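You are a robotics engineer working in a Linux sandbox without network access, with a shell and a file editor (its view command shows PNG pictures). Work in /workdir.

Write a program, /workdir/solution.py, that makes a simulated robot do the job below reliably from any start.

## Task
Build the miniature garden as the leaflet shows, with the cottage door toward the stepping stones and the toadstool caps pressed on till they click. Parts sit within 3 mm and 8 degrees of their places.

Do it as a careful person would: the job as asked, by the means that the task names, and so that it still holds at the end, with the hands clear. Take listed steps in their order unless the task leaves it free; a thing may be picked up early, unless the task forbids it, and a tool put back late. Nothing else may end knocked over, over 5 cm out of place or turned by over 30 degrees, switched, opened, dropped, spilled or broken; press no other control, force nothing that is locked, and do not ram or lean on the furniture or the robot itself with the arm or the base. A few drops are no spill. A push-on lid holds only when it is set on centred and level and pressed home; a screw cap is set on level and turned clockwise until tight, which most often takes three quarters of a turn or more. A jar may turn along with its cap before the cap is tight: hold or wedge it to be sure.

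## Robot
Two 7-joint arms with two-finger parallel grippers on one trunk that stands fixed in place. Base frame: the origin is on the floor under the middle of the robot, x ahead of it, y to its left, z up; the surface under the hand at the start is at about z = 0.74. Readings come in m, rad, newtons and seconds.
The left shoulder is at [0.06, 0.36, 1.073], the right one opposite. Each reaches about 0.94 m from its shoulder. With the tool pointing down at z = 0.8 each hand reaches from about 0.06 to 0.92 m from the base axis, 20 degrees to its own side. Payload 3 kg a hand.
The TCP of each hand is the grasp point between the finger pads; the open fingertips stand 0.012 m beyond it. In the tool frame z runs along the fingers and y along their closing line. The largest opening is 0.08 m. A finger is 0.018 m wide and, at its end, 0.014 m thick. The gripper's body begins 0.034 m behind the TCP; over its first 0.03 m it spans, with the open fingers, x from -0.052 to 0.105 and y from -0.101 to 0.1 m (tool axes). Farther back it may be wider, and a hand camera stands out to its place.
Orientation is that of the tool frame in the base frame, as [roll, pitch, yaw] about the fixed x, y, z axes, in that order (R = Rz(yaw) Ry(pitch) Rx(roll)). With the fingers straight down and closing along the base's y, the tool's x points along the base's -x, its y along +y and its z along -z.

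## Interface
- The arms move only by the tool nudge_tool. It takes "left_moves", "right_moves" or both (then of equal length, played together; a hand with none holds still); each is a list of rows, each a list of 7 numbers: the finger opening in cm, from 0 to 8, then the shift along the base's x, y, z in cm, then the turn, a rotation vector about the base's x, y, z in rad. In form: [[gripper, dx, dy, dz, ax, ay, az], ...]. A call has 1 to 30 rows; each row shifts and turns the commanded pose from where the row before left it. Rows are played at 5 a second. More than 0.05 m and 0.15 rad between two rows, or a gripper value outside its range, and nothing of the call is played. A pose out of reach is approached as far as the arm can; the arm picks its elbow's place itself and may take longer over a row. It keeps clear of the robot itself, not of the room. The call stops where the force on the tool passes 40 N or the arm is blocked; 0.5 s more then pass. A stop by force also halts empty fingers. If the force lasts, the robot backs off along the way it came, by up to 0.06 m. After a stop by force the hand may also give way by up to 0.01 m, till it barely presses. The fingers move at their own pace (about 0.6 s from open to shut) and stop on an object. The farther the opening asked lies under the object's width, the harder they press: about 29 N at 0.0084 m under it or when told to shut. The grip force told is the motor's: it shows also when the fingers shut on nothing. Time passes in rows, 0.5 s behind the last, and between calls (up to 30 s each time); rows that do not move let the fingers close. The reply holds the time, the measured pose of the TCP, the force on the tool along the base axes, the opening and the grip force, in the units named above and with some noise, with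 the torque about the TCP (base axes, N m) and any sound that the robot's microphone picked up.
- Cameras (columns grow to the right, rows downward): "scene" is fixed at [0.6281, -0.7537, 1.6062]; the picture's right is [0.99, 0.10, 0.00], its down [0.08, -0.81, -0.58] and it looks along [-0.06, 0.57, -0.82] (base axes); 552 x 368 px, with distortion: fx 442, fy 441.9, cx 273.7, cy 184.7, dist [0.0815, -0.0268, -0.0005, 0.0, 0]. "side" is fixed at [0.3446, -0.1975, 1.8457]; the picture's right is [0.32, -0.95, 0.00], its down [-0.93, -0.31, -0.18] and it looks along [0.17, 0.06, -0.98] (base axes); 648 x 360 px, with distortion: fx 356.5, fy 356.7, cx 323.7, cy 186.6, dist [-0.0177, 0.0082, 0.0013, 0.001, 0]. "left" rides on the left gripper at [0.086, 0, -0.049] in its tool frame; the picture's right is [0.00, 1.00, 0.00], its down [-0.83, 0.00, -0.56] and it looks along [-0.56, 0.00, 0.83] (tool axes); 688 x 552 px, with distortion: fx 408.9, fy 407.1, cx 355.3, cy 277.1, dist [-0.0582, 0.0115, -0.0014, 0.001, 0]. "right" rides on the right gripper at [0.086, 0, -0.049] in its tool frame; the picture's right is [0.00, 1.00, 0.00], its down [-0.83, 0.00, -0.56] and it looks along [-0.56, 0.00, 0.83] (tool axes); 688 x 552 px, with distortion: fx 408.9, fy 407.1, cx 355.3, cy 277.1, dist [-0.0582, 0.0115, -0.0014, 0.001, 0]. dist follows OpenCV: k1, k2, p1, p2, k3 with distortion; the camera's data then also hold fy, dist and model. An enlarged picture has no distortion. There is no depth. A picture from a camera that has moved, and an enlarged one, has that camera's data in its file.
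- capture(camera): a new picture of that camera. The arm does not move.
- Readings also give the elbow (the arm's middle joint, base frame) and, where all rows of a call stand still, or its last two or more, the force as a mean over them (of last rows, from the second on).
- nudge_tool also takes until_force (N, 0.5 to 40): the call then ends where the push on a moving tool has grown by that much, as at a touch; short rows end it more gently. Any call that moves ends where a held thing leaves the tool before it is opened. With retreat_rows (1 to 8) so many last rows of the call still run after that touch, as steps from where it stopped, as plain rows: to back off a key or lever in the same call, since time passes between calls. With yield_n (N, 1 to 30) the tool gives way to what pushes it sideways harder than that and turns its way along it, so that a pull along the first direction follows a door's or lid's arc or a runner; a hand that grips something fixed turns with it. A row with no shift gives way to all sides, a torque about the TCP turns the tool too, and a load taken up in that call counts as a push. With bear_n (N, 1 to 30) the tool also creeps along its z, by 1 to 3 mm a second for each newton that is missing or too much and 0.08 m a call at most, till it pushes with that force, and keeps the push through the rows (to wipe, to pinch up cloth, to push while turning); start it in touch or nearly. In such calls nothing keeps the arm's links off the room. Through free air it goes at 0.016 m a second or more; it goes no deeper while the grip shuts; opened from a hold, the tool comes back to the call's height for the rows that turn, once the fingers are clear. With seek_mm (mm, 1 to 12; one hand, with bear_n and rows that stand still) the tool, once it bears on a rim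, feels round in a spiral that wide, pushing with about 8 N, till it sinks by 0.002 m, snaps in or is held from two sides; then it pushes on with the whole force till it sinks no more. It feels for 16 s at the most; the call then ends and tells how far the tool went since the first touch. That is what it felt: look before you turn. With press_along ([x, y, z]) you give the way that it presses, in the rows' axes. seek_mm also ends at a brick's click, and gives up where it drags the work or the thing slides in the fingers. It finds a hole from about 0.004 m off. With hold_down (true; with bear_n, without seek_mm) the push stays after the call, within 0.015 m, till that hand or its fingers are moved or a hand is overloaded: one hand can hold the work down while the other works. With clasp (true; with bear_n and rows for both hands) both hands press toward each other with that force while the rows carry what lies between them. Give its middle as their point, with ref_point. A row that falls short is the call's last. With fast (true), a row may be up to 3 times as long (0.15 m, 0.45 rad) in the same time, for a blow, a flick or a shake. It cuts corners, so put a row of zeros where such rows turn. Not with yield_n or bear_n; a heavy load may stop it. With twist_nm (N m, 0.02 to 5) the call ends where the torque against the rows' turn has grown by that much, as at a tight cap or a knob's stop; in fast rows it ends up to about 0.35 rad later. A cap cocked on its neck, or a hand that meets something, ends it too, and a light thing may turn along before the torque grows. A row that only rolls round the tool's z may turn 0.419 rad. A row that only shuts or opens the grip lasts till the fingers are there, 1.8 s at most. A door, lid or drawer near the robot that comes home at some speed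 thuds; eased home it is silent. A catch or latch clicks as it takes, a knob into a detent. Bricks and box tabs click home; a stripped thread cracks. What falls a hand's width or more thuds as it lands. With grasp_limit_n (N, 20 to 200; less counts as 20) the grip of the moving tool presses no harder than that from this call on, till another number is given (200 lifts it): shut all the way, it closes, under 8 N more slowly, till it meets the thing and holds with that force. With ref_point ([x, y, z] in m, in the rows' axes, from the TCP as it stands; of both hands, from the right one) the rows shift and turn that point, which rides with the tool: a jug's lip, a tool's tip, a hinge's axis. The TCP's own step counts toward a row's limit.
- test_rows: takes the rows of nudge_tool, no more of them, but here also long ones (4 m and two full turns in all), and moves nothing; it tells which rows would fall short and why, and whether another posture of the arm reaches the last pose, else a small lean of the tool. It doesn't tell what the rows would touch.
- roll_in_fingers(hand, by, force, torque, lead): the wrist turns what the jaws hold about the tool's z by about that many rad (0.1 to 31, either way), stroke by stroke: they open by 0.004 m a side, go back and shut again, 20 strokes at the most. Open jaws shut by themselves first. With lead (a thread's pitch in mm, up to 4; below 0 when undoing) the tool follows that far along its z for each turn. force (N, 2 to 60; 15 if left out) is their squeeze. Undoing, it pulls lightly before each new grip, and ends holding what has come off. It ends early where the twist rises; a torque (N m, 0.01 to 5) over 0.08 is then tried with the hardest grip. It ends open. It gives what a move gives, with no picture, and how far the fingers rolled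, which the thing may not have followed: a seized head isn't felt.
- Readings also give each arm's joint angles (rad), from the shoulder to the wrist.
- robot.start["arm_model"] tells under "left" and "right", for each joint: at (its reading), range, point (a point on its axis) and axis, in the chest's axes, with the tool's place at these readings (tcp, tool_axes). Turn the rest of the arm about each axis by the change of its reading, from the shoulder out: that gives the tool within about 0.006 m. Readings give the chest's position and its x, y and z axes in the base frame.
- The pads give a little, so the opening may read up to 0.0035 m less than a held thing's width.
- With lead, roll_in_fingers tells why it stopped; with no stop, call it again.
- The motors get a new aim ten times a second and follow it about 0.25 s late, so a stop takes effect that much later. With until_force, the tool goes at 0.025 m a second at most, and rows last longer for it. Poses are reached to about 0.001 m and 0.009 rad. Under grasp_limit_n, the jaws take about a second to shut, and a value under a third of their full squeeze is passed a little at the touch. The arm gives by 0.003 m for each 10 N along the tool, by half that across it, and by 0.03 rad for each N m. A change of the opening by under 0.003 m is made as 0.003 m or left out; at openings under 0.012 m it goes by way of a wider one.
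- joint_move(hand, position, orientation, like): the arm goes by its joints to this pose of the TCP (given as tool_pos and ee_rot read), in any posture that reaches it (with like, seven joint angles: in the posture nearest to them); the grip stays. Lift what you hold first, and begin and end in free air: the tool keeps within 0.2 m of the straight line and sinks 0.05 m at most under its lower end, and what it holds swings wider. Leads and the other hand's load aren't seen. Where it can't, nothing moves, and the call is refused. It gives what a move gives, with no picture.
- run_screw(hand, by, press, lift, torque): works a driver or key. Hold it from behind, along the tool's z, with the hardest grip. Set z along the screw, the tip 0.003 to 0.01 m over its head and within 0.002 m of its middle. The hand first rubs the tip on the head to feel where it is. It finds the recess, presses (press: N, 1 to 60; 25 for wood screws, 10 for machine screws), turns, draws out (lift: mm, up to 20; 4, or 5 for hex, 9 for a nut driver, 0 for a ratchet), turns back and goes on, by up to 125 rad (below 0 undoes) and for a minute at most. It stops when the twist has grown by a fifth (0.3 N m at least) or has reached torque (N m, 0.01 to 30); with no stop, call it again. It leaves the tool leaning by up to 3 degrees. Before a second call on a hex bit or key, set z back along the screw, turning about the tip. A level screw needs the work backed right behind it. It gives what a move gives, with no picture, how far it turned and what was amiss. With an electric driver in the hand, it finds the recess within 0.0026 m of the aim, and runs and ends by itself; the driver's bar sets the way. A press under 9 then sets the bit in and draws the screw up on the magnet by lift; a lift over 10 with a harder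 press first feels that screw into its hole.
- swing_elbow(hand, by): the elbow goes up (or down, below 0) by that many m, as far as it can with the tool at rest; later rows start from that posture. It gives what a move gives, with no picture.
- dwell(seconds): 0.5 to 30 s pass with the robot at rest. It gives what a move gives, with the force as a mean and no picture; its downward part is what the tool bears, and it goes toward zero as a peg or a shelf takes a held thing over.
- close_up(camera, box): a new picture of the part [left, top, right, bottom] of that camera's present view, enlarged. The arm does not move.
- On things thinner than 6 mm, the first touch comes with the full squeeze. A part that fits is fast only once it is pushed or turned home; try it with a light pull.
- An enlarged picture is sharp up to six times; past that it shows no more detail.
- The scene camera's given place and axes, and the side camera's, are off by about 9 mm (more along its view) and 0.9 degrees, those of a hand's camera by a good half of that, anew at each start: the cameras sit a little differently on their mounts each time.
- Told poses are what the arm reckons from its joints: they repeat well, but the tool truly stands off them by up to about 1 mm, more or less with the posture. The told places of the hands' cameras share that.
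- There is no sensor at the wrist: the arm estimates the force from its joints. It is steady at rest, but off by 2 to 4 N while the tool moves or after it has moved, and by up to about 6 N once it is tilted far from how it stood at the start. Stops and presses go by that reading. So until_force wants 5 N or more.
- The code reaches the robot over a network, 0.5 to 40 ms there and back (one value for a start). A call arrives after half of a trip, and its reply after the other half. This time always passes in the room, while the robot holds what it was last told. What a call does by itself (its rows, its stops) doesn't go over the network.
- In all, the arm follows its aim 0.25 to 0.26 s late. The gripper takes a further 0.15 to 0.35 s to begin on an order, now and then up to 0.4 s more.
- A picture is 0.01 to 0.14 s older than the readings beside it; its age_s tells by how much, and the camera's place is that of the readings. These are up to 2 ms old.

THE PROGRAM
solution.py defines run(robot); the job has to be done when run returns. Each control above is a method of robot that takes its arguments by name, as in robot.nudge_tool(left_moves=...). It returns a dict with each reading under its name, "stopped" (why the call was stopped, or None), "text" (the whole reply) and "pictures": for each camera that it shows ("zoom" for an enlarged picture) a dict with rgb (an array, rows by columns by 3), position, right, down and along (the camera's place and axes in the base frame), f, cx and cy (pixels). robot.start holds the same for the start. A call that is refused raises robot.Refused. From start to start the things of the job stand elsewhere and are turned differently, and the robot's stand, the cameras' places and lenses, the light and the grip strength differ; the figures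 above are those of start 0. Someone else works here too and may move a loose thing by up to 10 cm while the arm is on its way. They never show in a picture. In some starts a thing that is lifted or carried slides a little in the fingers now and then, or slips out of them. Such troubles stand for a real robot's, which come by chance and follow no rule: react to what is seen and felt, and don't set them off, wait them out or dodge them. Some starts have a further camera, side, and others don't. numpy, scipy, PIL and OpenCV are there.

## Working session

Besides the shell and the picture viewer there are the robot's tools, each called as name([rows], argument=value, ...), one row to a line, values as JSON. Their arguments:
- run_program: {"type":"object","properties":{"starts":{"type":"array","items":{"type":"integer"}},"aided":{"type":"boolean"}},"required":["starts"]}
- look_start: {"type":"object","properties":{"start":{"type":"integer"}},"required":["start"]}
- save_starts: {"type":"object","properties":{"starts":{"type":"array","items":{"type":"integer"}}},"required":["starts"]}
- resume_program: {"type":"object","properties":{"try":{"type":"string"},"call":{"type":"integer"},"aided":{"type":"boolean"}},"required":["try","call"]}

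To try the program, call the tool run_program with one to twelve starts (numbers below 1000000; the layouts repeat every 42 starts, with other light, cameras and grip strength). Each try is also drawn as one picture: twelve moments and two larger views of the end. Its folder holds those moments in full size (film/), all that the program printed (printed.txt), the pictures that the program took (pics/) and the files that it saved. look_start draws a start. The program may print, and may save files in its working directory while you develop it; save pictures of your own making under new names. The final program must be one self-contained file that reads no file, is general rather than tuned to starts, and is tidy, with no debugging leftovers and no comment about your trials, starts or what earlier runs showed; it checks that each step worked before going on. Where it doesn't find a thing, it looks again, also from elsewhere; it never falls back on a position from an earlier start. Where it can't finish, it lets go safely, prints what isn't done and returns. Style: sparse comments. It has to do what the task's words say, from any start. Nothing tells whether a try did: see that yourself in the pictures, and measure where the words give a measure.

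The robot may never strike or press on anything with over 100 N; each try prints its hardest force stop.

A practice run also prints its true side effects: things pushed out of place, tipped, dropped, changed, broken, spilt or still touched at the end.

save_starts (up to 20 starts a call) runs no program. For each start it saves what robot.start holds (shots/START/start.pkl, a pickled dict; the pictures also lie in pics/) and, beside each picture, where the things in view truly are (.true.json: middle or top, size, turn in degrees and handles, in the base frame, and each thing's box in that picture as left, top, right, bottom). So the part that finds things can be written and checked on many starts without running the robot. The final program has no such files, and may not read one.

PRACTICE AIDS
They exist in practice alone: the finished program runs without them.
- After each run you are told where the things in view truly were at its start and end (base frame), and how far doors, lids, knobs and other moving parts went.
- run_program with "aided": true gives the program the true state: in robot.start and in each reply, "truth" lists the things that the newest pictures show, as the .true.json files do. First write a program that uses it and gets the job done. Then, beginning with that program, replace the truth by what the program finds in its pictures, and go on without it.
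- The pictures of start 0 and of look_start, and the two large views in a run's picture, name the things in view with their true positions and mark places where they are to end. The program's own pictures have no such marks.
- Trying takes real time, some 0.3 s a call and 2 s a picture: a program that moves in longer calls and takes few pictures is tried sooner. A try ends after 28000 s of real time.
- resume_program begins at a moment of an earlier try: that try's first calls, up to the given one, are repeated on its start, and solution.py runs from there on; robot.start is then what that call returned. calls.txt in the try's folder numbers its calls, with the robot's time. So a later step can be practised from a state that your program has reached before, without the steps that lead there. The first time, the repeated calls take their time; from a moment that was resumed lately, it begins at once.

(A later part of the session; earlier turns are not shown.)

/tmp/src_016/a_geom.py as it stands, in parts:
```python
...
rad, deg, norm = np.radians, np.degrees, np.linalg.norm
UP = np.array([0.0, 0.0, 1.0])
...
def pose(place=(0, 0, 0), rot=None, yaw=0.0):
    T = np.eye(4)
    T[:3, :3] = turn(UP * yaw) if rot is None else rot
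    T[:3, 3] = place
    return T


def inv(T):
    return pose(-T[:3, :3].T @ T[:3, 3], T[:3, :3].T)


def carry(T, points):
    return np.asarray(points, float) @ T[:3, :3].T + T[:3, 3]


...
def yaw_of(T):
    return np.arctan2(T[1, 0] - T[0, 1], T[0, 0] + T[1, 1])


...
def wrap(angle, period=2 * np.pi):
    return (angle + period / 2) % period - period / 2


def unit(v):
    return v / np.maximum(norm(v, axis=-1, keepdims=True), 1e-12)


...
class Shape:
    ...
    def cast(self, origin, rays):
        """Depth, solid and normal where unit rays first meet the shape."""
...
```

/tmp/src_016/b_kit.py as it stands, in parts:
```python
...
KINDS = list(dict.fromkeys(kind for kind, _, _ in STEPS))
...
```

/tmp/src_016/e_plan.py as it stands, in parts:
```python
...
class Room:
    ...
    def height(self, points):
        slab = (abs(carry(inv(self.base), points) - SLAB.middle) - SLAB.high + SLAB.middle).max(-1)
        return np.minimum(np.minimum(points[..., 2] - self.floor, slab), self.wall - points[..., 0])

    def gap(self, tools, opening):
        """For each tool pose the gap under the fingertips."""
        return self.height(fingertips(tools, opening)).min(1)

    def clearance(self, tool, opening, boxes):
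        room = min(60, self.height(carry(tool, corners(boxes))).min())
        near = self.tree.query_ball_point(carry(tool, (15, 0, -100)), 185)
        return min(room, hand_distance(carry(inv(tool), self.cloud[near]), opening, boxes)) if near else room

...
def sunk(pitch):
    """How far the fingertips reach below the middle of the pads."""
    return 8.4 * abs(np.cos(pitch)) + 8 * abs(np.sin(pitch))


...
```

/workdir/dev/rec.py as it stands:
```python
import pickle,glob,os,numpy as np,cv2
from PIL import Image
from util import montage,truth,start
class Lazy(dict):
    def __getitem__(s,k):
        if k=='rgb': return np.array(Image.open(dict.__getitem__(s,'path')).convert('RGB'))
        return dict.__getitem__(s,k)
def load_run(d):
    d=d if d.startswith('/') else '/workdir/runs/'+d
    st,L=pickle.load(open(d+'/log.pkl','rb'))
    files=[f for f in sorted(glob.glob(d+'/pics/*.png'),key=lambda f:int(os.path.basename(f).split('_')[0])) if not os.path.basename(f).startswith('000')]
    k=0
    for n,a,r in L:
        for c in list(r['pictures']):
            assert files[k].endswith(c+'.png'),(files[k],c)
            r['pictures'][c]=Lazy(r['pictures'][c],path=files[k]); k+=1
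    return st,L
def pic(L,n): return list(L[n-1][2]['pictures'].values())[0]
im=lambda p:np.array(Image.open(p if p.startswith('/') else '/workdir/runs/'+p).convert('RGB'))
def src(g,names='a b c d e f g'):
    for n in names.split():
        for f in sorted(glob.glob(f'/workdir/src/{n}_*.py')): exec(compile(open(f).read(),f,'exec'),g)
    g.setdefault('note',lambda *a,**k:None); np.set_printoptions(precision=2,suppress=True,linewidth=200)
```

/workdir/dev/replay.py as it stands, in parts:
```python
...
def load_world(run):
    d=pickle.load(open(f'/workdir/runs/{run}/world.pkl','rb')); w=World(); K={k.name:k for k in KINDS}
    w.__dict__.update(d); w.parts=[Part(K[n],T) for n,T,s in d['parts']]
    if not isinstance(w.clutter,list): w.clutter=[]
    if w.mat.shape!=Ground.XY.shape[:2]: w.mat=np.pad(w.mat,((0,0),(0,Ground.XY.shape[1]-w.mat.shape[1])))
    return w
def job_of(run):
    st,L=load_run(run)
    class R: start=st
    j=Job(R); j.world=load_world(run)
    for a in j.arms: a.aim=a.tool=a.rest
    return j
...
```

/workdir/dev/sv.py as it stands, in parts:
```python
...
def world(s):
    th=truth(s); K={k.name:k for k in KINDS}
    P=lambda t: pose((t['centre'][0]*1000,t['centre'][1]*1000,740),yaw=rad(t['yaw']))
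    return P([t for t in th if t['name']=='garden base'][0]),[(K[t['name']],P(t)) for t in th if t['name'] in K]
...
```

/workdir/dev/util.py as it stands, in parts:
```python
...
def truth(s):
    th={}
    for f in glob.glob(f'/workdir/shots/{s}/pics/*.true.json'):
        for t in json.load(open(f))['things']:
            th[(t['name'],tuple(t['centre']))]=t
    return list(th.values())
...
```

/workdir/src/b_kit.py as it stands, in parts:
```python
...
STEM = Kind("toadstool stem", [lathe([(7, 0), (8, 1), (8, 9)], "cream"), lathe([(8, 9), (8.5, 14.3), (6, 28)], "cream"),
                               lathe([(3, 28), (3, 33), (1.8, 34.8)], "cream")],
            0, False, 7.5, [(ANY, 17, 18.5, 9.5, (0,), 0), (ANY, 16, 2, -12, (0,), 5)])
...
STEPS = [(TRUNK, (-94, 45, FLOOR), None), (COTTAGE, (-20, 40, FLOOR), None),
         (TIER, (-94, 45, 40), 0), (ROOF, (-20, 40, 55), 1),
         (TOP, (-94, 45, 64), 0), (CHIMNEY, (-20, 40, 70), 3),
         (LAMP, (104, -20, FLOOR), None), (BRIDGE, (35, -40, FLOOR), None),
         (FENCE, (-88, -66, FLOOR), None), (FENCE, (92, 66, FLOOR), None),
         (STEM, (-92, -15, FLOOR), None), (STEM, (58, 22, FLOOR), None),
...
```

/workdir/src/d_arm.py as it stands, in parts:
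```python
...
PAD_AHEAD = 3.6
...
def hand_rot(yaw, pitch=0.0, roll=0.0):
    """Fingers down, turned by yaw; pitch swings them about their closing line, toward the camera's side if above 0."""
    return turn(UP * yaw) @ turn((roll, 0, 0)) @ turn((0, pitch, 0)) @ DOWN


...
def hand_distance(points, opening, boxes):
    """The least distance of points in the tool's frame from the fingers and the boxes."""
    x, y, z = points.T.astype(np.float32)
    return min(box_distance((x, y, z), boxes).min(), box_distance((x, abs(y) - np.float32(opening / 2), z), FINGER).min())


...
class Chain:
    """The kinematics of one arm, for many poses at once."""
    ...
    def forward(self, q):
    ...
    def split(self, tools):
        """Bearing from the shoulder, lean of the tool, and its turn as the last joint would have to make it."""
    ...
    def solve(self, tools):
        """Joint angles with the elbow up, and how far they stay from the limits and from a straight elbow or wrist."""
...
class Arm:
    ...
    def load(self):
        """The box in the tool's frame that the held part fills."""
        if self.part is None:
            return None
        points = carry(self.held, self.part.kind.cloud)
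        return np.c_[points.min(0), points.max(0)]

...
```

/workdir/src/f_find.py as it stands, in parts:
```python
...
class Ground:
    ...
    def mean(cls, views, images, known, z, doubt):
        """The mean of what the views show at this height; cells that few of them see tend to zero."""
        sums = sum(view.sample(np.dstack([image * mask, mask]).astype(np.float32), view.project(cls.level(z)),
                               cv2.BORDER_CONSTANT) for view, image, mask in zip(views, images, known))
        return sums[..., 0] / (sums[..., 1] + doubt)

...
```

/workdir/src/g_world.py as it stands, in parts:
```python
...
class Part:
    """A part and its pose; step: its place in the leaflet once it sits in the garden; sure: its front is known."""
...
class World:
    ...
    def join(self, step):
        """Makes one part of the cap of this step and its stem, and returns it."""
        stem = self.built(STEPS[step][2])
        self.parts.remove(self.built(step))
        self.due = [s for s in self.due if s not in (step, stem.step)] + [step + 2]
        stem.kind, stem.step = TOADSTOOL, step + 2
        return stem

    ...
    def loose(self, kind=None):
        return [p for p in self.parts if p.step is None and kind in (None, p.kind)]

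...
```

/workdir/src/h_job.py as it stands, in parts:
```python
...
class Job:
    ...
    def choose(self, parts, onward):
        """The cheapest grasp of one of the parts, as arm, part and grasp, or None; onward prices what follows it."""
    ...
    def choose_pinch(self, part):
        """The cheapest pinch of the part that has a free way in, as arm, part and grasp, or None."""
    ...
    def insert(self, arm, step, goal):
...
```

```bash
cd /workdir/dev; cat > t_far.py <<'E'
from replay import *
j=job_of('020_start43'); w=j.world
far=[p for p in w.loose(STEM) if p.T[0,3]>900][0]
room=w.room(far); arm=j.arms[0]; ch=arm.chain
def solve2(tools):
    q,s=Chain.solve(ch,tools); R,p,_,_=ch.forward(q); ok=norm(p-tools[:,:3,3],axis=1)<1
    return q,s,ok
for flip in (0,1):
  print('flip',flip); print('     '+' '.join(f'{y:14d}' for y in range(-30,71,10)))
  for pitch in range(30,80,5):
    tools=np.array([pose(far.T[:3,3]+UP*22,hand_rot(rad(y+180*flip),rad(pitch*(-1 if not flip else 1))))@pose(-PAD_AHEAD*UP) for y in range(-30,71,10)])
    q,s,ok=solve2(tools)
    fr=[room.clearance(t,26,ch.body) for t in tools]
    balls=ch.balls(q); fb=np.minimum(room.tree.query(balls,distance_upper_bound=120)[0], room.height(balls)).min(1)-55
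    print(pitch,' ',' '.join((f'{q[k,4]:4.1f},{q[k,5]:4.1f}{"*" if s[k]>0 else " "}{min(fr[k],fb[k],99):4.0f}' if ok[k] else '             -') for k in range(len(tools))))
print(tools[3][:3,2])
E
python3 t_far.py
```

```text
flip 0
                -30            -20            -10              0             10             20             30             40             50             60             70
30                -              -              -              -              -              -              -              -              -              -              -
35                -              -              -              -              -              -              -              -              -              -              -
40                -              - -0.3, 0.3* -12  0.0, 0.3* -12  0.3, 0.3* -12              -              -              -              -              -              -
45                - -0.6, 0.3* -22 -0.4, 0.2* -22  0.0, 0.1* -22  0.5, 0.2* -22  0.7, 0.4  -22              -              -              -              -              -
50                - -0.9, 0.3* -32 -0.5, 0.1  -32  0.0, 0.0  -32  0.6, 0.1  -32  0.9, 0.3* -32              -              -              -              -              -
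55   -1.1, 0.4  -41 -1.1, 0.2  -41 -0.7, 0.0  -41 -0.0,-0.1  -41  0.8, 0.1  -41  1.1, 0.3  -41              -              -              -              -              -
60   -1.4, 0.4  -50 -1.4, 0.2  -50 -0.5,-0.0  -50              -              -  1.4, 0.3  -50              -              -              -              -              -
65   -1.6, 0.5  -58              -              -              -              -              -  1.5, 0.5  -58              -              -              -              -
70   -1.7, 0.5  -66              -              -              -              -  1.9, 0.3  -66  1.7, 0.5  -66              -              -              -              -
75   -1.9, 0.6  -73 -2.1, 0.4  -73              -              -              -  2.1, 0.4  -73  1.8, 0.6  -73              -              -              -              -
flip 1
                -30            -20            -10              0             10             20             30             40             50             60             70
30                -              -              -              -              -              -              -              -              -              -              -
35                -              -              -              -              -              -              -              -              -              -              -
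40                -              - -0.3, 0.3*   0  0.0, 0.3*   0  0.3, 0.3    0              -              -              -              -              -              -
45                - -0.7, 0.3*   0 -0.4, 0.2*   0  0.0, 0.1*   0  0.5, 0.2    0  0.7, 0.4    0              -              -              -              -              -
50                - -0.9, 0.3*   0 -0.6, 0.1    0  0.0, 0.0    0  0.6, 0.1    0  0.9, 0.3    0              -              -              -              -              -
55   -1.1, 0.4    0 -1.1, 0.2   -5 -0.7, 0.0  -19 -0.0,-0.1   -9  0.8, 0.1    0  1.1, 0.3    0              -              -              -              -              -
60   -1.4, 0.4   -1 -1.4, 0.2   -9 -0.5,-0.0  -32              -              -  1.4, 0.3   -1              -              -              -              -              -
65   -1.6, 0.5   -6              -              -              -              -              -  1.5, 0.5   -6              -              -              -              -
70   -1.7, 0.5  -12              -              -              -              -  1.9, 0.3  -12  1.7, 0.5  -12              -              -              -              -
75   -1.9, 0.6  -17 -2.1, 0.4  -17              -              -              -  2.1, 0.4  -17  1.8, 0.6  -17              -              -              -              -
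[ 0.97 -0.   -0.26]
```

```bash
cd /workdir/dev; cat > /tmp/t.py <<'E'
import sys; sys.path.insert(0,'/workdir/dev')
from replay import *
names={k.name:k for k in KINDS}
runs={}
for d in sorted(glob.glob('/workdir/runs/0[12]*_start*/world.pkl')):
    r=d.split('/')[-2]; runs[int(r.split('start')[1])%42]=r
for s in range(20):
    w=load_world(runs[s]); L=w.leaflets
    print(s,runs[s],'wall',w.wall,[(T[:2,3].round().tolist(),round(deg(yaw_of(T)),1)) for T in L])
    for t in truth(s):
        if t['name'] in names:
            p=np.array(t['centre'])*1000; q=carry(inv(L[0]),p)
            if q[0]>-20: print('     ',t['name'],p[:2].round(),'in leaflet frame',q[:2].round(),'edge gap',round(abs(q[1])-210-names[t['name']].span),'wall gap',round(w.wall-p[0]),'reach',round(min(norm(p[:2]-(60,y)) for y in (360,-360))))
E
python3 /tmp/t.py
```

```text
0 016_start42 wall 1016.0 [([819.0, -79.0], np.float64(-0.3)), ([821.0, 810.0], np.float64(-0.7))]
      picket fence [ 909. -340.] in leaflet frame [  91. -261.] edge gap 22 wall gap 107 reach 849
      lower fir tier [819. 229.] in leaflet frame [ -2. 308.] edge gap 71 wall gap 197 reach 770
1 020_start43 wall 1010.0 [([775.0, -105.0], np.float64(-1.7)), ([816.0, 761.0], np.float64(-0.2))]
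      footbridge [ 763. -392.] in leaflet frame [  -4. -288.] edge gap 42 wall gap 247 reach 704
      toadstool stem [ 950. -371.] in leaflet frame [ 183. -261.] edge gap 43 wall gap 60 reach 890
2 020_start44 wall 1010.0 [([820.0, -119.0], np.float64(0.6)), ([816.0, 760.0], np.float64(0.3))]
3 020_start45 wall 1061.0 [([866.0, -131.0], np.float64(0.3)), ([866.0, 759.0], np.float64(-0.0))]
4 016_start46 wall 1010.0 [([821.0, -175.0], np.float64(0.4)), ([816.0, 712.0], np.float64(-0.2))]
5 020_start47 wall 1061.0 [([867.0, -78.0], np.float64(0.1)), ([864.0, 810.0], np.float64(0.5))]
6 016_start48 wall 1013.0 [([813.0, -72.0], np.float64(-0.5)), ([819.0, 808.0], np.float64(-0.5))]
      picket fence [ 817. -502.] in leaflet frame [   8. -430.] edge gap 192 wall gap 196 reach 770
      toadstool cap [ 905. -319.] in leaflet frame [  94. -247.] edge gap 21 wall gap 108 reach 846
7 016_start49 wall 1061.0 [([783.0, 1.0], np.float64(-4.0)), ([863.0, 860.0], np.float64(0.0))]
      cottage [938. 273.] in leaflet frame [136. 282.] edge gap 41 wall gap 123 reach 882
      picket fence [ 737. -394.] in leaflet frame [ -19. -397.] edge gap 159 wall gap 324 reach 678
      picket fence [ 802. -320.] in leaflet frame [  41. -319.] edge gap 81 wall gap 259 reach 743
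      toadstool stem [ 928. -299.] in leaflet frame [ 165. -290.] edge gap 71 wall gap 133 reach 870
      toadstool stem [ 829. -380.] in leaflet frame [  72. -377.] edge gap 159 wall gap 232 reach 769
8 016_start50 wall 1010.0 [([816.0, -30.0], np.float64(-0.0)), ([817.0, 858.0], np.float64(-0.2))]
9 016_start51 wall 1010.0 [([819.0, -65.0], np.float64(-0.2)), ([817.0, 810.0], np.float64(-0.2))]
      toadstool cap [ 861. -339.] in leaflet frame [  43. -274.] edge gap 48 wall gap 149 reach 801
10 020_start52 wall 1061.0 [([866.0, -30.0], np.float64(-0.0)), ([866.0, 859.0], np.float64(0.0))]
11 020_start53 wall 1010.0 [([817.0, -98.0], np.float64(-1.1)), ([817.0, 811.0], np.float64(-0.6))]
      toadstool cap [ 842. -428.] in leaflet frame [  31. -329.] edge gap 103 wall gap 168 reach 785
12 016_start54 wall 1112.0 [([904.0, 14.0], np.float64(2.9)), ([916.0, 922.0], np.float64(0.1))]
      cottage [936. 355.] in leaflet frame [ 49. 339.] edge gap 97 wall gap 176 reach 876
      picket fence [ 947. -318.] in leaflet frame [  26. -334.] edge gap 96 wall gap 165 reach 888
13 020_start55 wall 1013.0 [([812.0, -50.0], np.float64(0.8)), ([819.0, 860.0], np.float64(-0.7))]
14 020_start56 wall 1010.0 [([807.0, 9.0], np.float64(3.4)), ([816.0, 908.0], np.float64(0.0))]
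      toadstool stem [ 810. -274.] in leaflet frame [ -14. -283.] edge gap 64 wall gap 200 reach 755
15 020_start57 wall 1010.0 [([815.0, 31.0], np.float64(-0.6)), ([823.0, 911.0], np.float64(-2.0))]
      footbridge [ 871. -247.] in leaflet frame [  59. -277.] edge gap 32 wall gap 139 reach 819
      cottage roof [856. 348.] in leaflet frame [ 38. 318.] edge gap 71 wall gap 154 reach 796
16 020_start58 wall 1058.0 [([851.0, -3.0], np.float64(-0.4)), ([866.0, 857.0], np.float64(0.2))]
17 020_start59 wall 1013.0 [([823.0, -19.0], np.float64(-0.3)), ([819.0, 858.0], np.float64(-0.6))]
      cottage roof [837. 246.] in leaflet frame [ 12. 265.] edge gap 19 wall gap 176 reach 785
18 020_start60 wall 1061.0 [([868.0, -80.0], np.float64(0.0)), ([866.0, 808.0], np.float64(0.3))]
19 016_start61 wall 1061.0 [([867.0, -30.0], np.float64(-0.0)), ([866.0, 858.0], np.float64(0.2))]
      picket fence [ 895. -392.] in leaflet frame [  29. -362.] edge gap 123 wall gap 166 reach 836
```

```bash
cd /workdir/dev; cat > t_far.py <<'E'
from replay import *
LAST={}
def note(*w,**k):
    if w[0] in('pinch','chosen'): LAST[w[0]]=w[1]
KS=[k for k,_,_ in STEPS[:14]]
def case(n):
    rng=np.random.default_rng(n); j=job_of('020_start43'); w=j.world; kind=KS[n%14]
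    while True:
        lx=rng.choice([rng.uniform(775,825),rng.uniform(850,870)]); ly=rng.uniform(-130,30)
        L=pose((lx,ly,740),yaw=rad(rng.uniform(-3,3))); wall=1010 if lx<830 else 1061
        side=rng.choice([-1,-1,1]); p=carry(L,(rng.uniform(0,200),side*(210+kind.span+rng.uniform(19,100)),0))
        reach=min(norm(p[:2]-(60,y)) for y in (360,-360))
        if 815<reach<892 and p[0]+kind.span<wall-30: break
    w.leaflets=[L,pose((816,ly+880,740))]; w.wall=wall; w.clutter=[]; w.base=pose((519,ly-15,740))
    part=Part(kind,pose(p,yaw=rng.uniform(0,7))); part.sure=True; w.parts=[part]
    for a in j.arms: a.aim=a.tool=a.rest
    return j,part,f'{n} {kind.name:16s} side {side:2d} reach {reach:.0f} lx {carry(inv(L),p)[0]:.0f} gap {abs(carry(inv(L),p)[1])-210-kind.span:.0f} wall {wall-p[0]:.0f} yaw {deg(yaw_of(part.T)):.0f}'
if __name__=='__main__':
  for n in eval(sys.argv[1]):
    j,part,desc=case(n); t=time.time(); kind=part.kind; how='G'
    plan=j.choose([part],lambda arm,room,g,b:0)
    if plan is None: how='P'; plan=j.choose_pinch(part)
    print(desc,how if plan else 'NONE',round(LAST['pinch' if how=='P' else 'chosen'],1),plan and how=='P' and (round(plan[2].width),round(plan[2].cost,1)),round(time.time()-t),flush=True)
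E
(OMP_NUM_THREADS=1 python3 t_far.py "range(0,140,2)" > /tmp/f0.txt &  OMP_NUM_THREADS=1 python3 t_far.py "range(1,140,2)" > /tmp/f1.txt; wait); cat /tmp/f0.txt /tmp/f1.txt | grep -c " G "; cat /tmp/f0.txt /tmp/f1.txt | grep -c " P ";  cat /tmp/f0.txt /tmp/f1.txt | grep NONE
```

```text
0
0Traceback (most recent call last):
  File "/workdir/dev/t_far.py", line 23, in <module>
    print(desc,how if plan else 'NONE',round(LAST['pinch' if how=='P' else 'chosen'],1),plan and how=='P' and (round(plan[2].width),round(plan[2].cost,1)),round(time.time()-t),flush=True)
                                             ~~~~^^^^^^^^^^^^^^^^^^^^^^^^^^^^^^^^^^^
KeyError: 'chosen'
Traceback (most recent call last):
  File "/workdir/dev/t_far.py", line 23, in <module>
    print(desc,how if plan else 'NONE',round(LAST['pinch' if how=='P' else 'chosen'],1),plan and how=='P' and (round(plan[2].width),round(plan[2].cost,1)),round(time.time()-t),flush=True)
                                             ~~~~^^^^^^^^^^^^^^^^^^^^^^^^^^^^^^^^^^^
KeyError: 'chosen'
```

```bash
cd /workdir/dev; sed -i 's/^KS=/import replay; replay.note=note\nKS=/' t_far.py
(OMP_NUM_THREADS=1 python3 t_far.py "range(0,140,2)" > /tmp/f0.txt &  OMP_NUM_THREADS=1 python3 t_far.py "range(1,140,2)" > /tmp/f1.txt; wait); cat /tmp/f0.txt /tmp/f1.txt | grep -c " G "; cat /tmp/f0.txt /tmp/f1.txt | grep -c " P ";  cat /tmp/f0.txt /tmp/f1.txt | grep NONE
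```

```text
99
29
54 toadstool cap    side -1 reach 879 lx 91 gap 73 wall 123 yaw 52 NONE inf None 3
96 toadstool cap    side -1 reach 891 lx 137 gap 27 wall 61 yaw 26 NONE inf None 3
114 lower fir tier   side -1 reach 885 lx 129 gap 54 wall 66 yaw -154 NONE inf None 3
130 fir top          side -1 reach 891 lx 91 gap 20 wall 112 yaw -157 NONE inf None 3
21 footbridge       side -1 reach 887 lx 68 gap 55 wall 115 yaw -97 NONE inf None 3
23 picket fence     side -1 reach 886 lx 149 gap 20 wall 68 yaw -98 NONE inf None 3
31 cottage roof     side -1 reach 873 lx 116 gap 30 wall 79 yaw -82 NONE inf None 3
39 toadstool stem   side -1 reach 881 lx 162 gap 21 wall 71 yaw -137 NONE inf None 3
41 toadstool cap    side -1 reach 889 lx 70 gap 60 wall 115 yaw -118 NONE inf None 3
115 cottage roof     side -1 reach 877 lx 92 gap 30 wall 124 yaw 173 NONE inf None 3
131 chimney          side  1 reach 890 lx 144 gap 29 wall 67 yaw -116 NONE inf None 3
137 toadstool stem   side -1 reach 891 lx 95 gap 65 wall 111 yaw 139 NONE inf None 3
```

```bash
cd /workdir/dev; cat > t_far2.py <<'E'
from t_far import *
import replay
def solve_raw(ch,tools):
    q,s=ch.solve(tools); R,p,_,_=ch.forward(q); ok=(norm(p-tools[:,:3,3],axis=1)<1)&(norm(R-tools[:,:3,:3],axis=(1,2))<0.006)
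    lim=np.minimum(q - ch.limits[:, 0], ch.limits[:, 1] - q).min(1) - 0.08
    return q,ok&(lim>0),s>0
def real43():
    j=job_of('020_start43'); return j,[p for p in j.world.loose(STEM) if p.T[0,3]>900][0],'real43'
for n in eval(sys.argv[1]):
    j,part,desc=case(n) if n>=0 else real43(); kind=part.kind; room=j.world.room(part); rng=np.random.default_rng(0)
    ch=min(j.arms,key=lambda a:norm(a.chain.shoulder-part.T[:3,3])).chain; count=40000
    b=np.arctan2(*(part.T[:3,3]-ch.shoulder)[1::-1])
    points = carry(part.T, kind.cloud); floor, top = points[:, 2].min(), points[:, 2].max()
    yaw, pitch, shift, aside, height,roll = rng.uniform((b+np.pi-0.9, 0.4, -5, -1, -0.5,-0.35), (b+np.pi+0.9, 1.35, 5, 1, 1,0.35), (count, 6)).T
    lowest = floor + sunk(pitch) + 2
    pads = carry(part.T, kind.shape.middle + rng.uniform(-0.35, 0.35, (count, 3)) * (kind.shape.high - kind.shape.low))
    pads += np.c_[np.cos(yaw), np.sin(yaw), 0 * yaw] * shift[:, None]
    pads[:, 2] = np.maximum(lowest, lowest + (top - 2 - lowest) * height)
    roll[:count//2]=0
    tools = np.array([pose(p, hand_rot(a, b,r)) @ pose(-PAD_AHEAD * UP) for p, a, b,r in zip(pads, yaw, pitch,roll)])
    q,loose,strict=solve_raw(ch,tools)
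    face = np.array(list(itertools.product(np.linspace(-7.5, 7.5, 6), [0], PAD_AHEAD + np.linspace(-7.5, 7.5, 6))))
    res=[]
    for k in np.nonzero(loose)[0][::1+loose.sum()//5000]:
        tool, sides, normals = inv(part.T) @ tools[k], [], []
        for sign in (-1, 1):
            eye = carry(tool, (0, 1e4 * sign, 0))
            depth, _, normal = kind.shape.cast(eye, unit(carry(tool, face) - eye))
            sides.append(sign * (1e4 - depth.min())); normals.append(part.T[:3, :3] @ normal[depth.argmin()])
        width = sides[1] - sides[0]
        if 3 < width < 70 and normals[0] @ normals[1] < -0.75 and max(normals[0][2], normals[1][2]) < 0.25:
            push = aside[k] * (70 - width) / 2*(rng.random()<0.6)
            tool = tool @ pose((0, np.mean(sides) + push, 0)); opening=width+10+2*abs(push)
            if hand_distance(carry(inv(tool), kind.cloud), opening, ch.body) > 3:
                T=part.T@tool; bl=ch.balls(q[k:k+1]); fb=np.minimum(room.tree.query(bl,distance_upper_bound=120)[0], room.height(bl)).min()-55
                res.append((min(room.clearance(T,opening,ch.body),fb,room.gap([T],opening)[0]+1),strict[k],roll[k]!=0,deg(wrap(yaw[k]-b-np.pi)),deg(pitch[k]),deg(roll[k]),push,pads[k,2]-floor,q[k,3],q[k,4],q[k,5]))
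    res=np.array(res,float).reshape(-1,11); print(desc,loose.sum(),strict.sum(),len(res))
    for st in (1,0):
        for ro in (0,1):
            m=(res[:,1]>=st)&(res[:,2]==ro)
            if m.any(): print('    strict',st,'roll',ro,'n>2:',(res[m,0]>2).sum(),res[m][res[m,0].argmax()][[0,3,4,5,6,7,8,9,10]].round(1))
E
(OMP_NUM_THREADS=1 python3 t_far2.py "[-1,54,96,114,130,21,23]" > /tmp/f0.txt &  OMP_NUM_THREADS=1 python3 t_far2.py "[31,39,41,115,131,137]" > /tmp/f1.txt; wait); cat /tmp/f0.txt /tmp/f1.txt
```

```text
real43 5574 1819 2668
    strict 1 roll 0 n>2: 1 [ 4.7 38.2 56.4  0.  13.5 23.   0.6  1.2  0.6]
    strict 1 roll 1 n>2: 2 [ 3.6 48.2 42.1 19.  -0.  29.8  0.6  0.8  0.5]
    strict 0 roll 0 n>2: 3 [ 8.5 37.9 50.3  0.  -1.7 23.4  0.5  1.   0.6]
    strict 0 roll 1 n>2: 6 [ 5.8 47.4 53.7 14.7 -0.5 27.1  0.6  1.2  0.6]
54 toadstool cap    side -1 reach 879 lx 91 gap 73 wall 123 yaw 52 12773 4792 2240
    strict 1 roll 0 n>2: 17 [ 5.9 38.  49.8  0.  -0.  16.4  0.6  1.1  0.6]
    strict 1 roll 1 n>2: 3 [ 3.9 44.6 50.8  0.9  0.  15.7  0.6  1.1  0.7]
    strict 0 roll 0 n>2: 23 [ 5.9 38.  49.8  0.  -0.  16.4  0.6  1.1  0.6]
    strict 0 roll 1 n>2: 3 [ 3.9 44.6 50.8  0.9  0.  15.7  0.6  1.1  0.7]
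96 toadstool cap    side -1 reach 891 lx 137 gap 27 wall 61 yaw 26 3690 1209 1596
    strict 1 roll 0 n>2: 0 [  0.  -14.2  45.6   0.   -0.   13.9   0.6  -0.6   0.3]
    strict 1 roll 1 n>2: 0 [  0.  -10.1  47.8   0.4  -2.1  14.    0.6  -0.5   0.2]
    strict 0 roll 0 n>2: 0 [  0.  -14.2  45.6   0.   -0.   13.9   0.6  -0.6   0.3]
    strict 0 roll 1 n>2: 0 [  0.  -10.1  47.8   0.4  -2.1  14.    0.6  -0.5   0.2]
114 lower fir tier   side -1 reach 885 lx 129 gap 54 wall 66 yaw -154 8522 3224 998
    strict 1 roll 0 n>2: 6 [ 7.6 38.5 50.5  0.  -6.9 18.9  0.8  1.2  0.5]
    strict 1 roll 1 n>2: 0 [ 1.7 40.6 42.2  2.8 -0.  13.6  0.7  0.9  0.6]
    strict 0 roll 0 n>2: 6 [ 7.6 38.5 50.5  0.  -6.9 18.9  0.8  1.2  0.5]
    strict 0 roll 1 n>2: 0 [ 1.7 40.6 42.2  2.8 -0.  13.6  0.7  0.9  0.6]
130 fir top          side -1 reach 891 lx 91 gap 20 wall 112 yaw -157 5904 2129 415
    strict 1 roll 0 n>2: 0 [  0.    9.5  34.2   0.  -15.8  13.4   0.7   0.2   0.4]
    strict 1 roll 1 n>2: 0 [  0.  -10.1  47.8   0.4  -0.   17.7   0.7  -0.6   0.2]
    strict 0 roll 0 n>2: 0 [  0.    9.5  34.2   0.  -15.8  13.4   0.7   0.2   0.4]
    strict 0 roll 1 n>2: 0 [  0.  -10.1  47.8   0.4  -0.   17.7   0.7  -0.6   0.2]
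21 footbridge       side -1 reach 887 lx 68 gap 55 wall 115 yaw -97 7439 2597 1167
    strict 1 roll 0 n>2: 2 [ 14.8  38.5  50.5   0.  -13.4  26.    0.6   1.1   0.6]
    strict 1 roll 1 n>2: 1 [ 7.6 46.2 38.2 13.1  7.1 25.6  0.7  0.7  0.5]
    strict 0 roll 0 n>2: 2 [ 14.8  38.5  50.5   0.  -13.4  26.    0.6   1.1   0.6]
    strict 0 roll 1 n>2: 3 [ 8.1 51.5 56.7 11.4 -8.7 29.9  0.5  1.2  0.7]
23 picket fence     side -1 reach 886 lx 149 gap 20 wall 68 yaw -98 8742 3021 2478
    strict 1 roll 0 n>2: 0 [ 1.4 38.  57.5  0.  -9.8 32.   0.7  1.3  0.6]
    strict 1 roll 1 n>2: 0 [  0.  -22.4  51.1  -1.3  -0.   18.3   0.7  -1.    0.3]
    strict 0 roll 0 n>2: 0 [ 1.4 38.  57.5  0.  -9.8 32.   0.7  1.3  0.6]
    strict 0 roll 1 n>2: 1 [ 8.2 37.  61.1 -0.9  0.  32.5  0.7  1.4  0.6]
31 cottage roof     side -1 reach 873 lx 116 gap 30 wall 79 yaw -82 16911 6890 2030
    strict 1 roll 0 n>2: 3 [ 5.8 50.5 53.9  0.   0.6 21.2  0.7  1.2  0.8]
    strict 1 roll 1 n>2: 0 [ 0.   5.2 34.5  8.3  5.8 22.6  0.8 -0.2  0.3]
    strict 0 roll 0 n>2: 3 [ 5.8 50.5 53.9  0.   0.6 21.2  0.7  1.2  0.8]
    strict 0 roll 1 n>2: 0 [ 0.   5.2 34.5  8.3  5.8 22.6  0.8 -0.2  0.3]
39 toadstool stem   side -1 reach 881 lx 162 gap 21 wall 71 yaw -137 13047 4861 4224
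    strict 1 roll 0 n>2: 0 [ 0.5 38.5 48.6  0.  15.2 30.4  0.7  1.1  0.6]
    strict 1 roll 1 n>2: 1 [ 4.  49.7 59.8 14.7  6.  29.5  0.6  1.4  0.7]
    strict 0 roll 0 n>2: 1 [ 7.8 36.9 59.9  0.  21.  32.7  0.7  1.4  0.6]
    strict 0 roll 1 n>2: 1 [ 4.  49.7 59.8 14.7  6.  29.5  0.6  1.4  0.7]
41 toadstool cap    side -1 reach 889 lx 70 gap 60 wall 115 yaw -118 4719 1567 2248
    strict 1 roll 0 n>2: 0 [ 0.   9.7 41.3  0.   0.  13.6  0.6  0.3  0.3]
    strict 1 roll 1 n>2: 0 [  0.  -34.8  52.1   0.2   0.   13.5   0.6  -1.1   0.5]
    strict 0 roll 0 n>2: 2 [  3.   37.8  47.7   0.  -14.7  13.6   0.5   0.9   0.6]
    strict 0 roll 1 n>2: 1 [ 2.2 38.7 49.3  1.8 -0.  13.6  0.6  1.   0.6]
115 cottage roof     side -1 reach 877 lx 92 gap 30 wall 124 yaw 173 14178 5767 1179
    strict 1 roll 0 n>2: 1 [ 7.9 46.7 53.2  0.   0.  22.4  0.6  1.1  0.7]
    strict 1 roll 1 n>2: 1 [ 7.5 49.8 48.6  2.8 -0.4 19.7  0.7  1.   0.7]
    strict 0 roll 0 n>2: 2 [ 8.3 48.3 44.5  0.  -0.1 18.9  0.5  0.9  0.8]
    strict 0 roll 1 n>2: 2 [ 7.5 49.8 48.6  2.8 -0.4 19.7  0.7  1.   0.7]
131 chimney          side  1 reach 890 lx 144 gap 29 wall 67 yaw -116 5051 1662 1324
    strict 1 roll 0 n>2: 0 [ 0.  22.4 49.3  0.  14.2 30.1  0.8 -1.   0.3]
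    strict 1 roll 1 n>2: 0 [ 0.  11.4 37.8 -9.6  0.  28.8  0.6 -0.5  0.5]
    strict 0 roll 0 n>2: 1 [  2.1 -40.2  63.9   0.  -13.6  30.4   0.5   1.4   0.7]
    strict 0 roll 1 n>2: 5 [  7.3 -41.7  56.5 -15.2 -11.1  27.7   0.6   1.3   0.5]
137 toadstool stem   side -1 reach 891 lx 95 gap 65 wall 111 yaw 139 4208 1362 4026
    strict 1 roll 0 n>2: 2 [ 2.6  9.7 34.9  0.  26.9 26.9  0.6  0.2  0.4]
    strict 1 roll 1 n>2: 21 [15.9 42.4 51.2 12.8 -0.  31.3  0.6  1.1  0.5]
    strict 0 roll 0 n>2: 7 [ 12.6  39.2  50.7   0.  -24.   24.2   0.5   1.    0.6]
    strict 0 roll 1 n>2: 41 [15.9 42.4 51.2 12.8 -0.  31.3  0.6  1.1  0.5]
```

```bash
cd /workdir/dev; cat > /tmp/t.py <<'E'
import sys; sys.path.insert(0,'/workdir/dev')
from replay import *
for d in sorted(glob.glob('/workdir/runs/0*_start*/log.pkl')):
    r=d.split('/')[-2]
    try: st,L=pickle.load(open(d,'rb'))
    except Exception: continue
    for side in('left','right'):
        Q=np.array([x[2][side+'_joint angles'] for x in L if side+'_joint angles' in x[2]])
        if len(Q)==0: continue
        k=Q[:,3].argmin(); m=(Q[:,5]*np.cos(Q[:,4])).argmin()
        if Q[k,3]<0.68 or Q[m,5]*np.cos(Q[m,4])<0.12: print(r,side,Q[k].round(2),'|',Q[m].round(2))
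E
python3 /tmp/t.py; grep -h "stopped" ../runs/0{13,14,15,16,20}*/notes.txt | grep -v "force\|push\|touch" | cut -c1-200 | head -20
```

```text
008_start0 right [-1.95 -1.48  1.95  0.96  1.27  1.32  0.7 ] | [-0.96 -1.2   1.92  2.32  1.51  1.07 -0.1 ]
009_start2 left [ 0.64  1.24  0.28  0.63 -0.53  1.2  -1.87] | [ 0.26  0.75 -0.03  1.98 -0.01  0.05  0.08]
009_start2 right [ 0.24  1.07  0.12  0.86 -0.1   1.48  0.04] | [-0.35  0.43  0.13  2.58  0.42 -0.04 -0.64]
009_start3 right [ 0.76  1.19 -0.08  0.92  0.08  1.03 -0.31] | [ 0.3   0.44 -0.09  2.58  0.12 -0.05  0.1 ]
009_start4 right [ 0.35  0.95  0.14  1.1  -0.1   1.62  0.05] | [-0.37  0.3   0.47  2.79  0.52  0.08 -2.02]
010_start11 right [ 0.32  1.19  0.13  0.64 -0.12  1.59  0.03] | [ 0.25  0.26  0.17  2.41 -0.16  0.22  0.12]
010_start2 left [ 0.63  1.25  0.31  0.62 -0.56  1.22 -1.86] | [ 0.61  0.66  0.18  1.73 -0.21  0.51  0.13]
010_start7 left [ 0.65  1.19  0.16  0.64 -0.22  1.57 -0.27] | [ 0.53  0.26  0.18  2.39 -0.17  0.23  0.12]
011_start13 right [0.29 0.6  0.12 1.11 0.03 1.69 0.4 ] | [ 0.36  0.41 -0.23  2.64 -0.4  -0.06  0.81]
011_start2 right [ 0.54  1.19  0.17  0.94 -0.19  1.02  0.15] | [-0.78  0.59  0.67  2.62  0.63 -0.36 -1.06]
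012_start14 left [ 0.41  1.04  0.08  0.92 -0.06  1.71  0.03] | [ 0.78  0.37  0.    2.44  2.35  0.23 -2.66]
012_start17 right [0.3  0.6  0.12 1.1  0.04 1.69 0.4 ] | [ 0.14  0.37  0.01  2.7  -0.1   0.07  0.08]
012_start3 right [ 0.2   1.17  0.26  1.02 -0.3   0.81  0.03] | [ 0.28  0.44 -0.03  2.56  0.36 -0.04 -0.2 ]
012_start5 right [0.3  0.59 0.1  1.11 0.04 1.68 0.39] | [ 0.44  0.52  0.06  2.38 -0.22  0.07  0.1 ]
012_start7 left [ 0.64  1.2   0.1   0.6  -0.1   1.61  0.02] | [ 0.09  0.09  0.33  2.6   1.59  0.27 -0.16]
013_start1 right [-0.16  1.52  0.26  0.59  1.14  0.56  1.38] | [ 0.36  0.34  0.29  2.71 -2.26  0.87 -0.18]
013_start16 left [ 0.5   1.24 -0.18  0.9   0.2   1.01  0.97] | [ 0.87  1.16  0.05  1.33 -0.25 -0.04 -2.98]
013_start16 right [0.31 0.6  0.08 1.09 0.05 1.69 0.39] | [ 2.49  1.37 -1.24  2.59  2.08  0.57 -3.64]
013_start18 right [ 0.2   1.04  0.12  0.98 -0.12  1.13  0.04] | [ 0.22  0.53  0.15  2.44  0.27 -0.17 -0.37]
013_start7 left [-0.16  1.25  0.59  0.69 -0.52  1.05 -0.26] | [-1.08  0.44  1.27  2.79 -0.01 -0.14  1.05]
014_start2 left [ 0.64  1.24  0.28  0.62 -0.52  1.23 -1.87] | [ 0.82  0.62 -0.05  2.1  -0.39  0.44  1.92]
014_start5 left [ 0.72  1.22  0.07  0.81 -0.07  1.12  0.78] | [ 1.02  0.49 -0.19  2.46 -0.17  0.1   1.02]
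015_start2 left [ 0.64  1.24  0.27  0.61 -0.52  1.22 -1.87] | [ 0.74  0.6  -0.09  2.17 -0.33  0.27  1.16]
016_start46 left [ 0.69  1.17  0.08  0.65 -0.07  1.59  0.02] | [ 0.89  0.92  0.17  1.25 -0.8   0.93 -1.49]
016_start48 right [-0.12  1.46  0.13  0.65  0.93  0.88  1.4 ] | [ 0.23  0.22  0.19  2.44 -0.15  0.23  0.11]
016_start49 left [ 0.68  1.21  0.07  0.58 -0.14  1.61 -0.29] | [ 0.63  0.39  0.18  2.53 -0.29  0.24  0.06]
016_start52 right [ 0.75  1.18  0.24  0.68 -0.2   1.83  0.06] | [ 0.56  0.64  0.29  2.05 -0.82  0.38 -1.92]
016_start53 left [ 0.57  1.21  0.1   0.61 -0.1   1.33  0.03] | [ 1.11  0.92 -0.42  1.69 -0.6   0.18  1.41]
016_start53 right [-0.07  1.25  0.04  0.68  0.16  1.03 -0.82] | [ 0.28  0.23  0.15  2.41 -0.12  0.24  0.09]
020_start44 left [ 0.66  1.26  0.22  0.57 -0.48  1.24 -1.89] | [ 0.72  0.62  0.07  1.76 -0.08  0.5   0.05]
020_start53 left [ 0.57  1.18  0.1   0.65 -0.09  1.31  0.03] | [ 0.6   0.51  0.14  1.96 -0.15  0.43  0.1 ]
78 stopped stopped in row 6 (left hand): the held thing left the tool; the commanded pose is now the measured one [-0.1  0.8 -1.7] 40.6
78 MISHAP the left arm was stopped: stopped in row 6 (left hand): the held thing left the tool; the commanded pose is now the measured one
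220 stopped None [-0.7 -0.4 -0.1] 3.5
220 MISHAP the right arm was stopped: fell short
64 stopped stopped in row 25 (left hand): the held thing left the tool; the commanded pose is now the measured one [0.  0.9 1. ] 1.8
64 MISHAP the left arm was stopped: stopped in row 25 (left hand): the held thing left the tool; the commanded pose is now the measured one
89 stopped stopped in row 9 (left hand): the held thing left the tool; the commanded pose is now the measured one [ 2.  -0.4  0.1] 0.0
89 MISHAP the left arm was stopped: stopped in row 9 (left hand): the held thing left the tool; the commanded pose is now the measured one
159 MISHAP the left arm was stopped: the held thing left the tool
197 MISHAP the left arm was stopped: the held thing left the tool
233 MISHAP the left arm was stopped: the held thing left the tool
292 MISHAP the left arm was stopped: the held thing left the tool
399 MISHAP the left arm was stopped: the held thing left the tool
453 stopped stopped in row 6 (right hand): the held thing left the tool; the commanded pose is now the measured one [ 1.4 -0.2 -1.6] 43.5
599 MISHAP the left arm was stopped: the held thing left the tool
659 MISHAP the right arm was stopped: the held thing left the tool
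84 MISHAP the left arm was stopped: the held thing left the tool
187 MISHAP the left arm was stopped: the held thing left the tool
245 MISHAP the right arm was stopped: the held thing left the tool
285 MISHAP the left arm was stopped: the held thing left the tool
```

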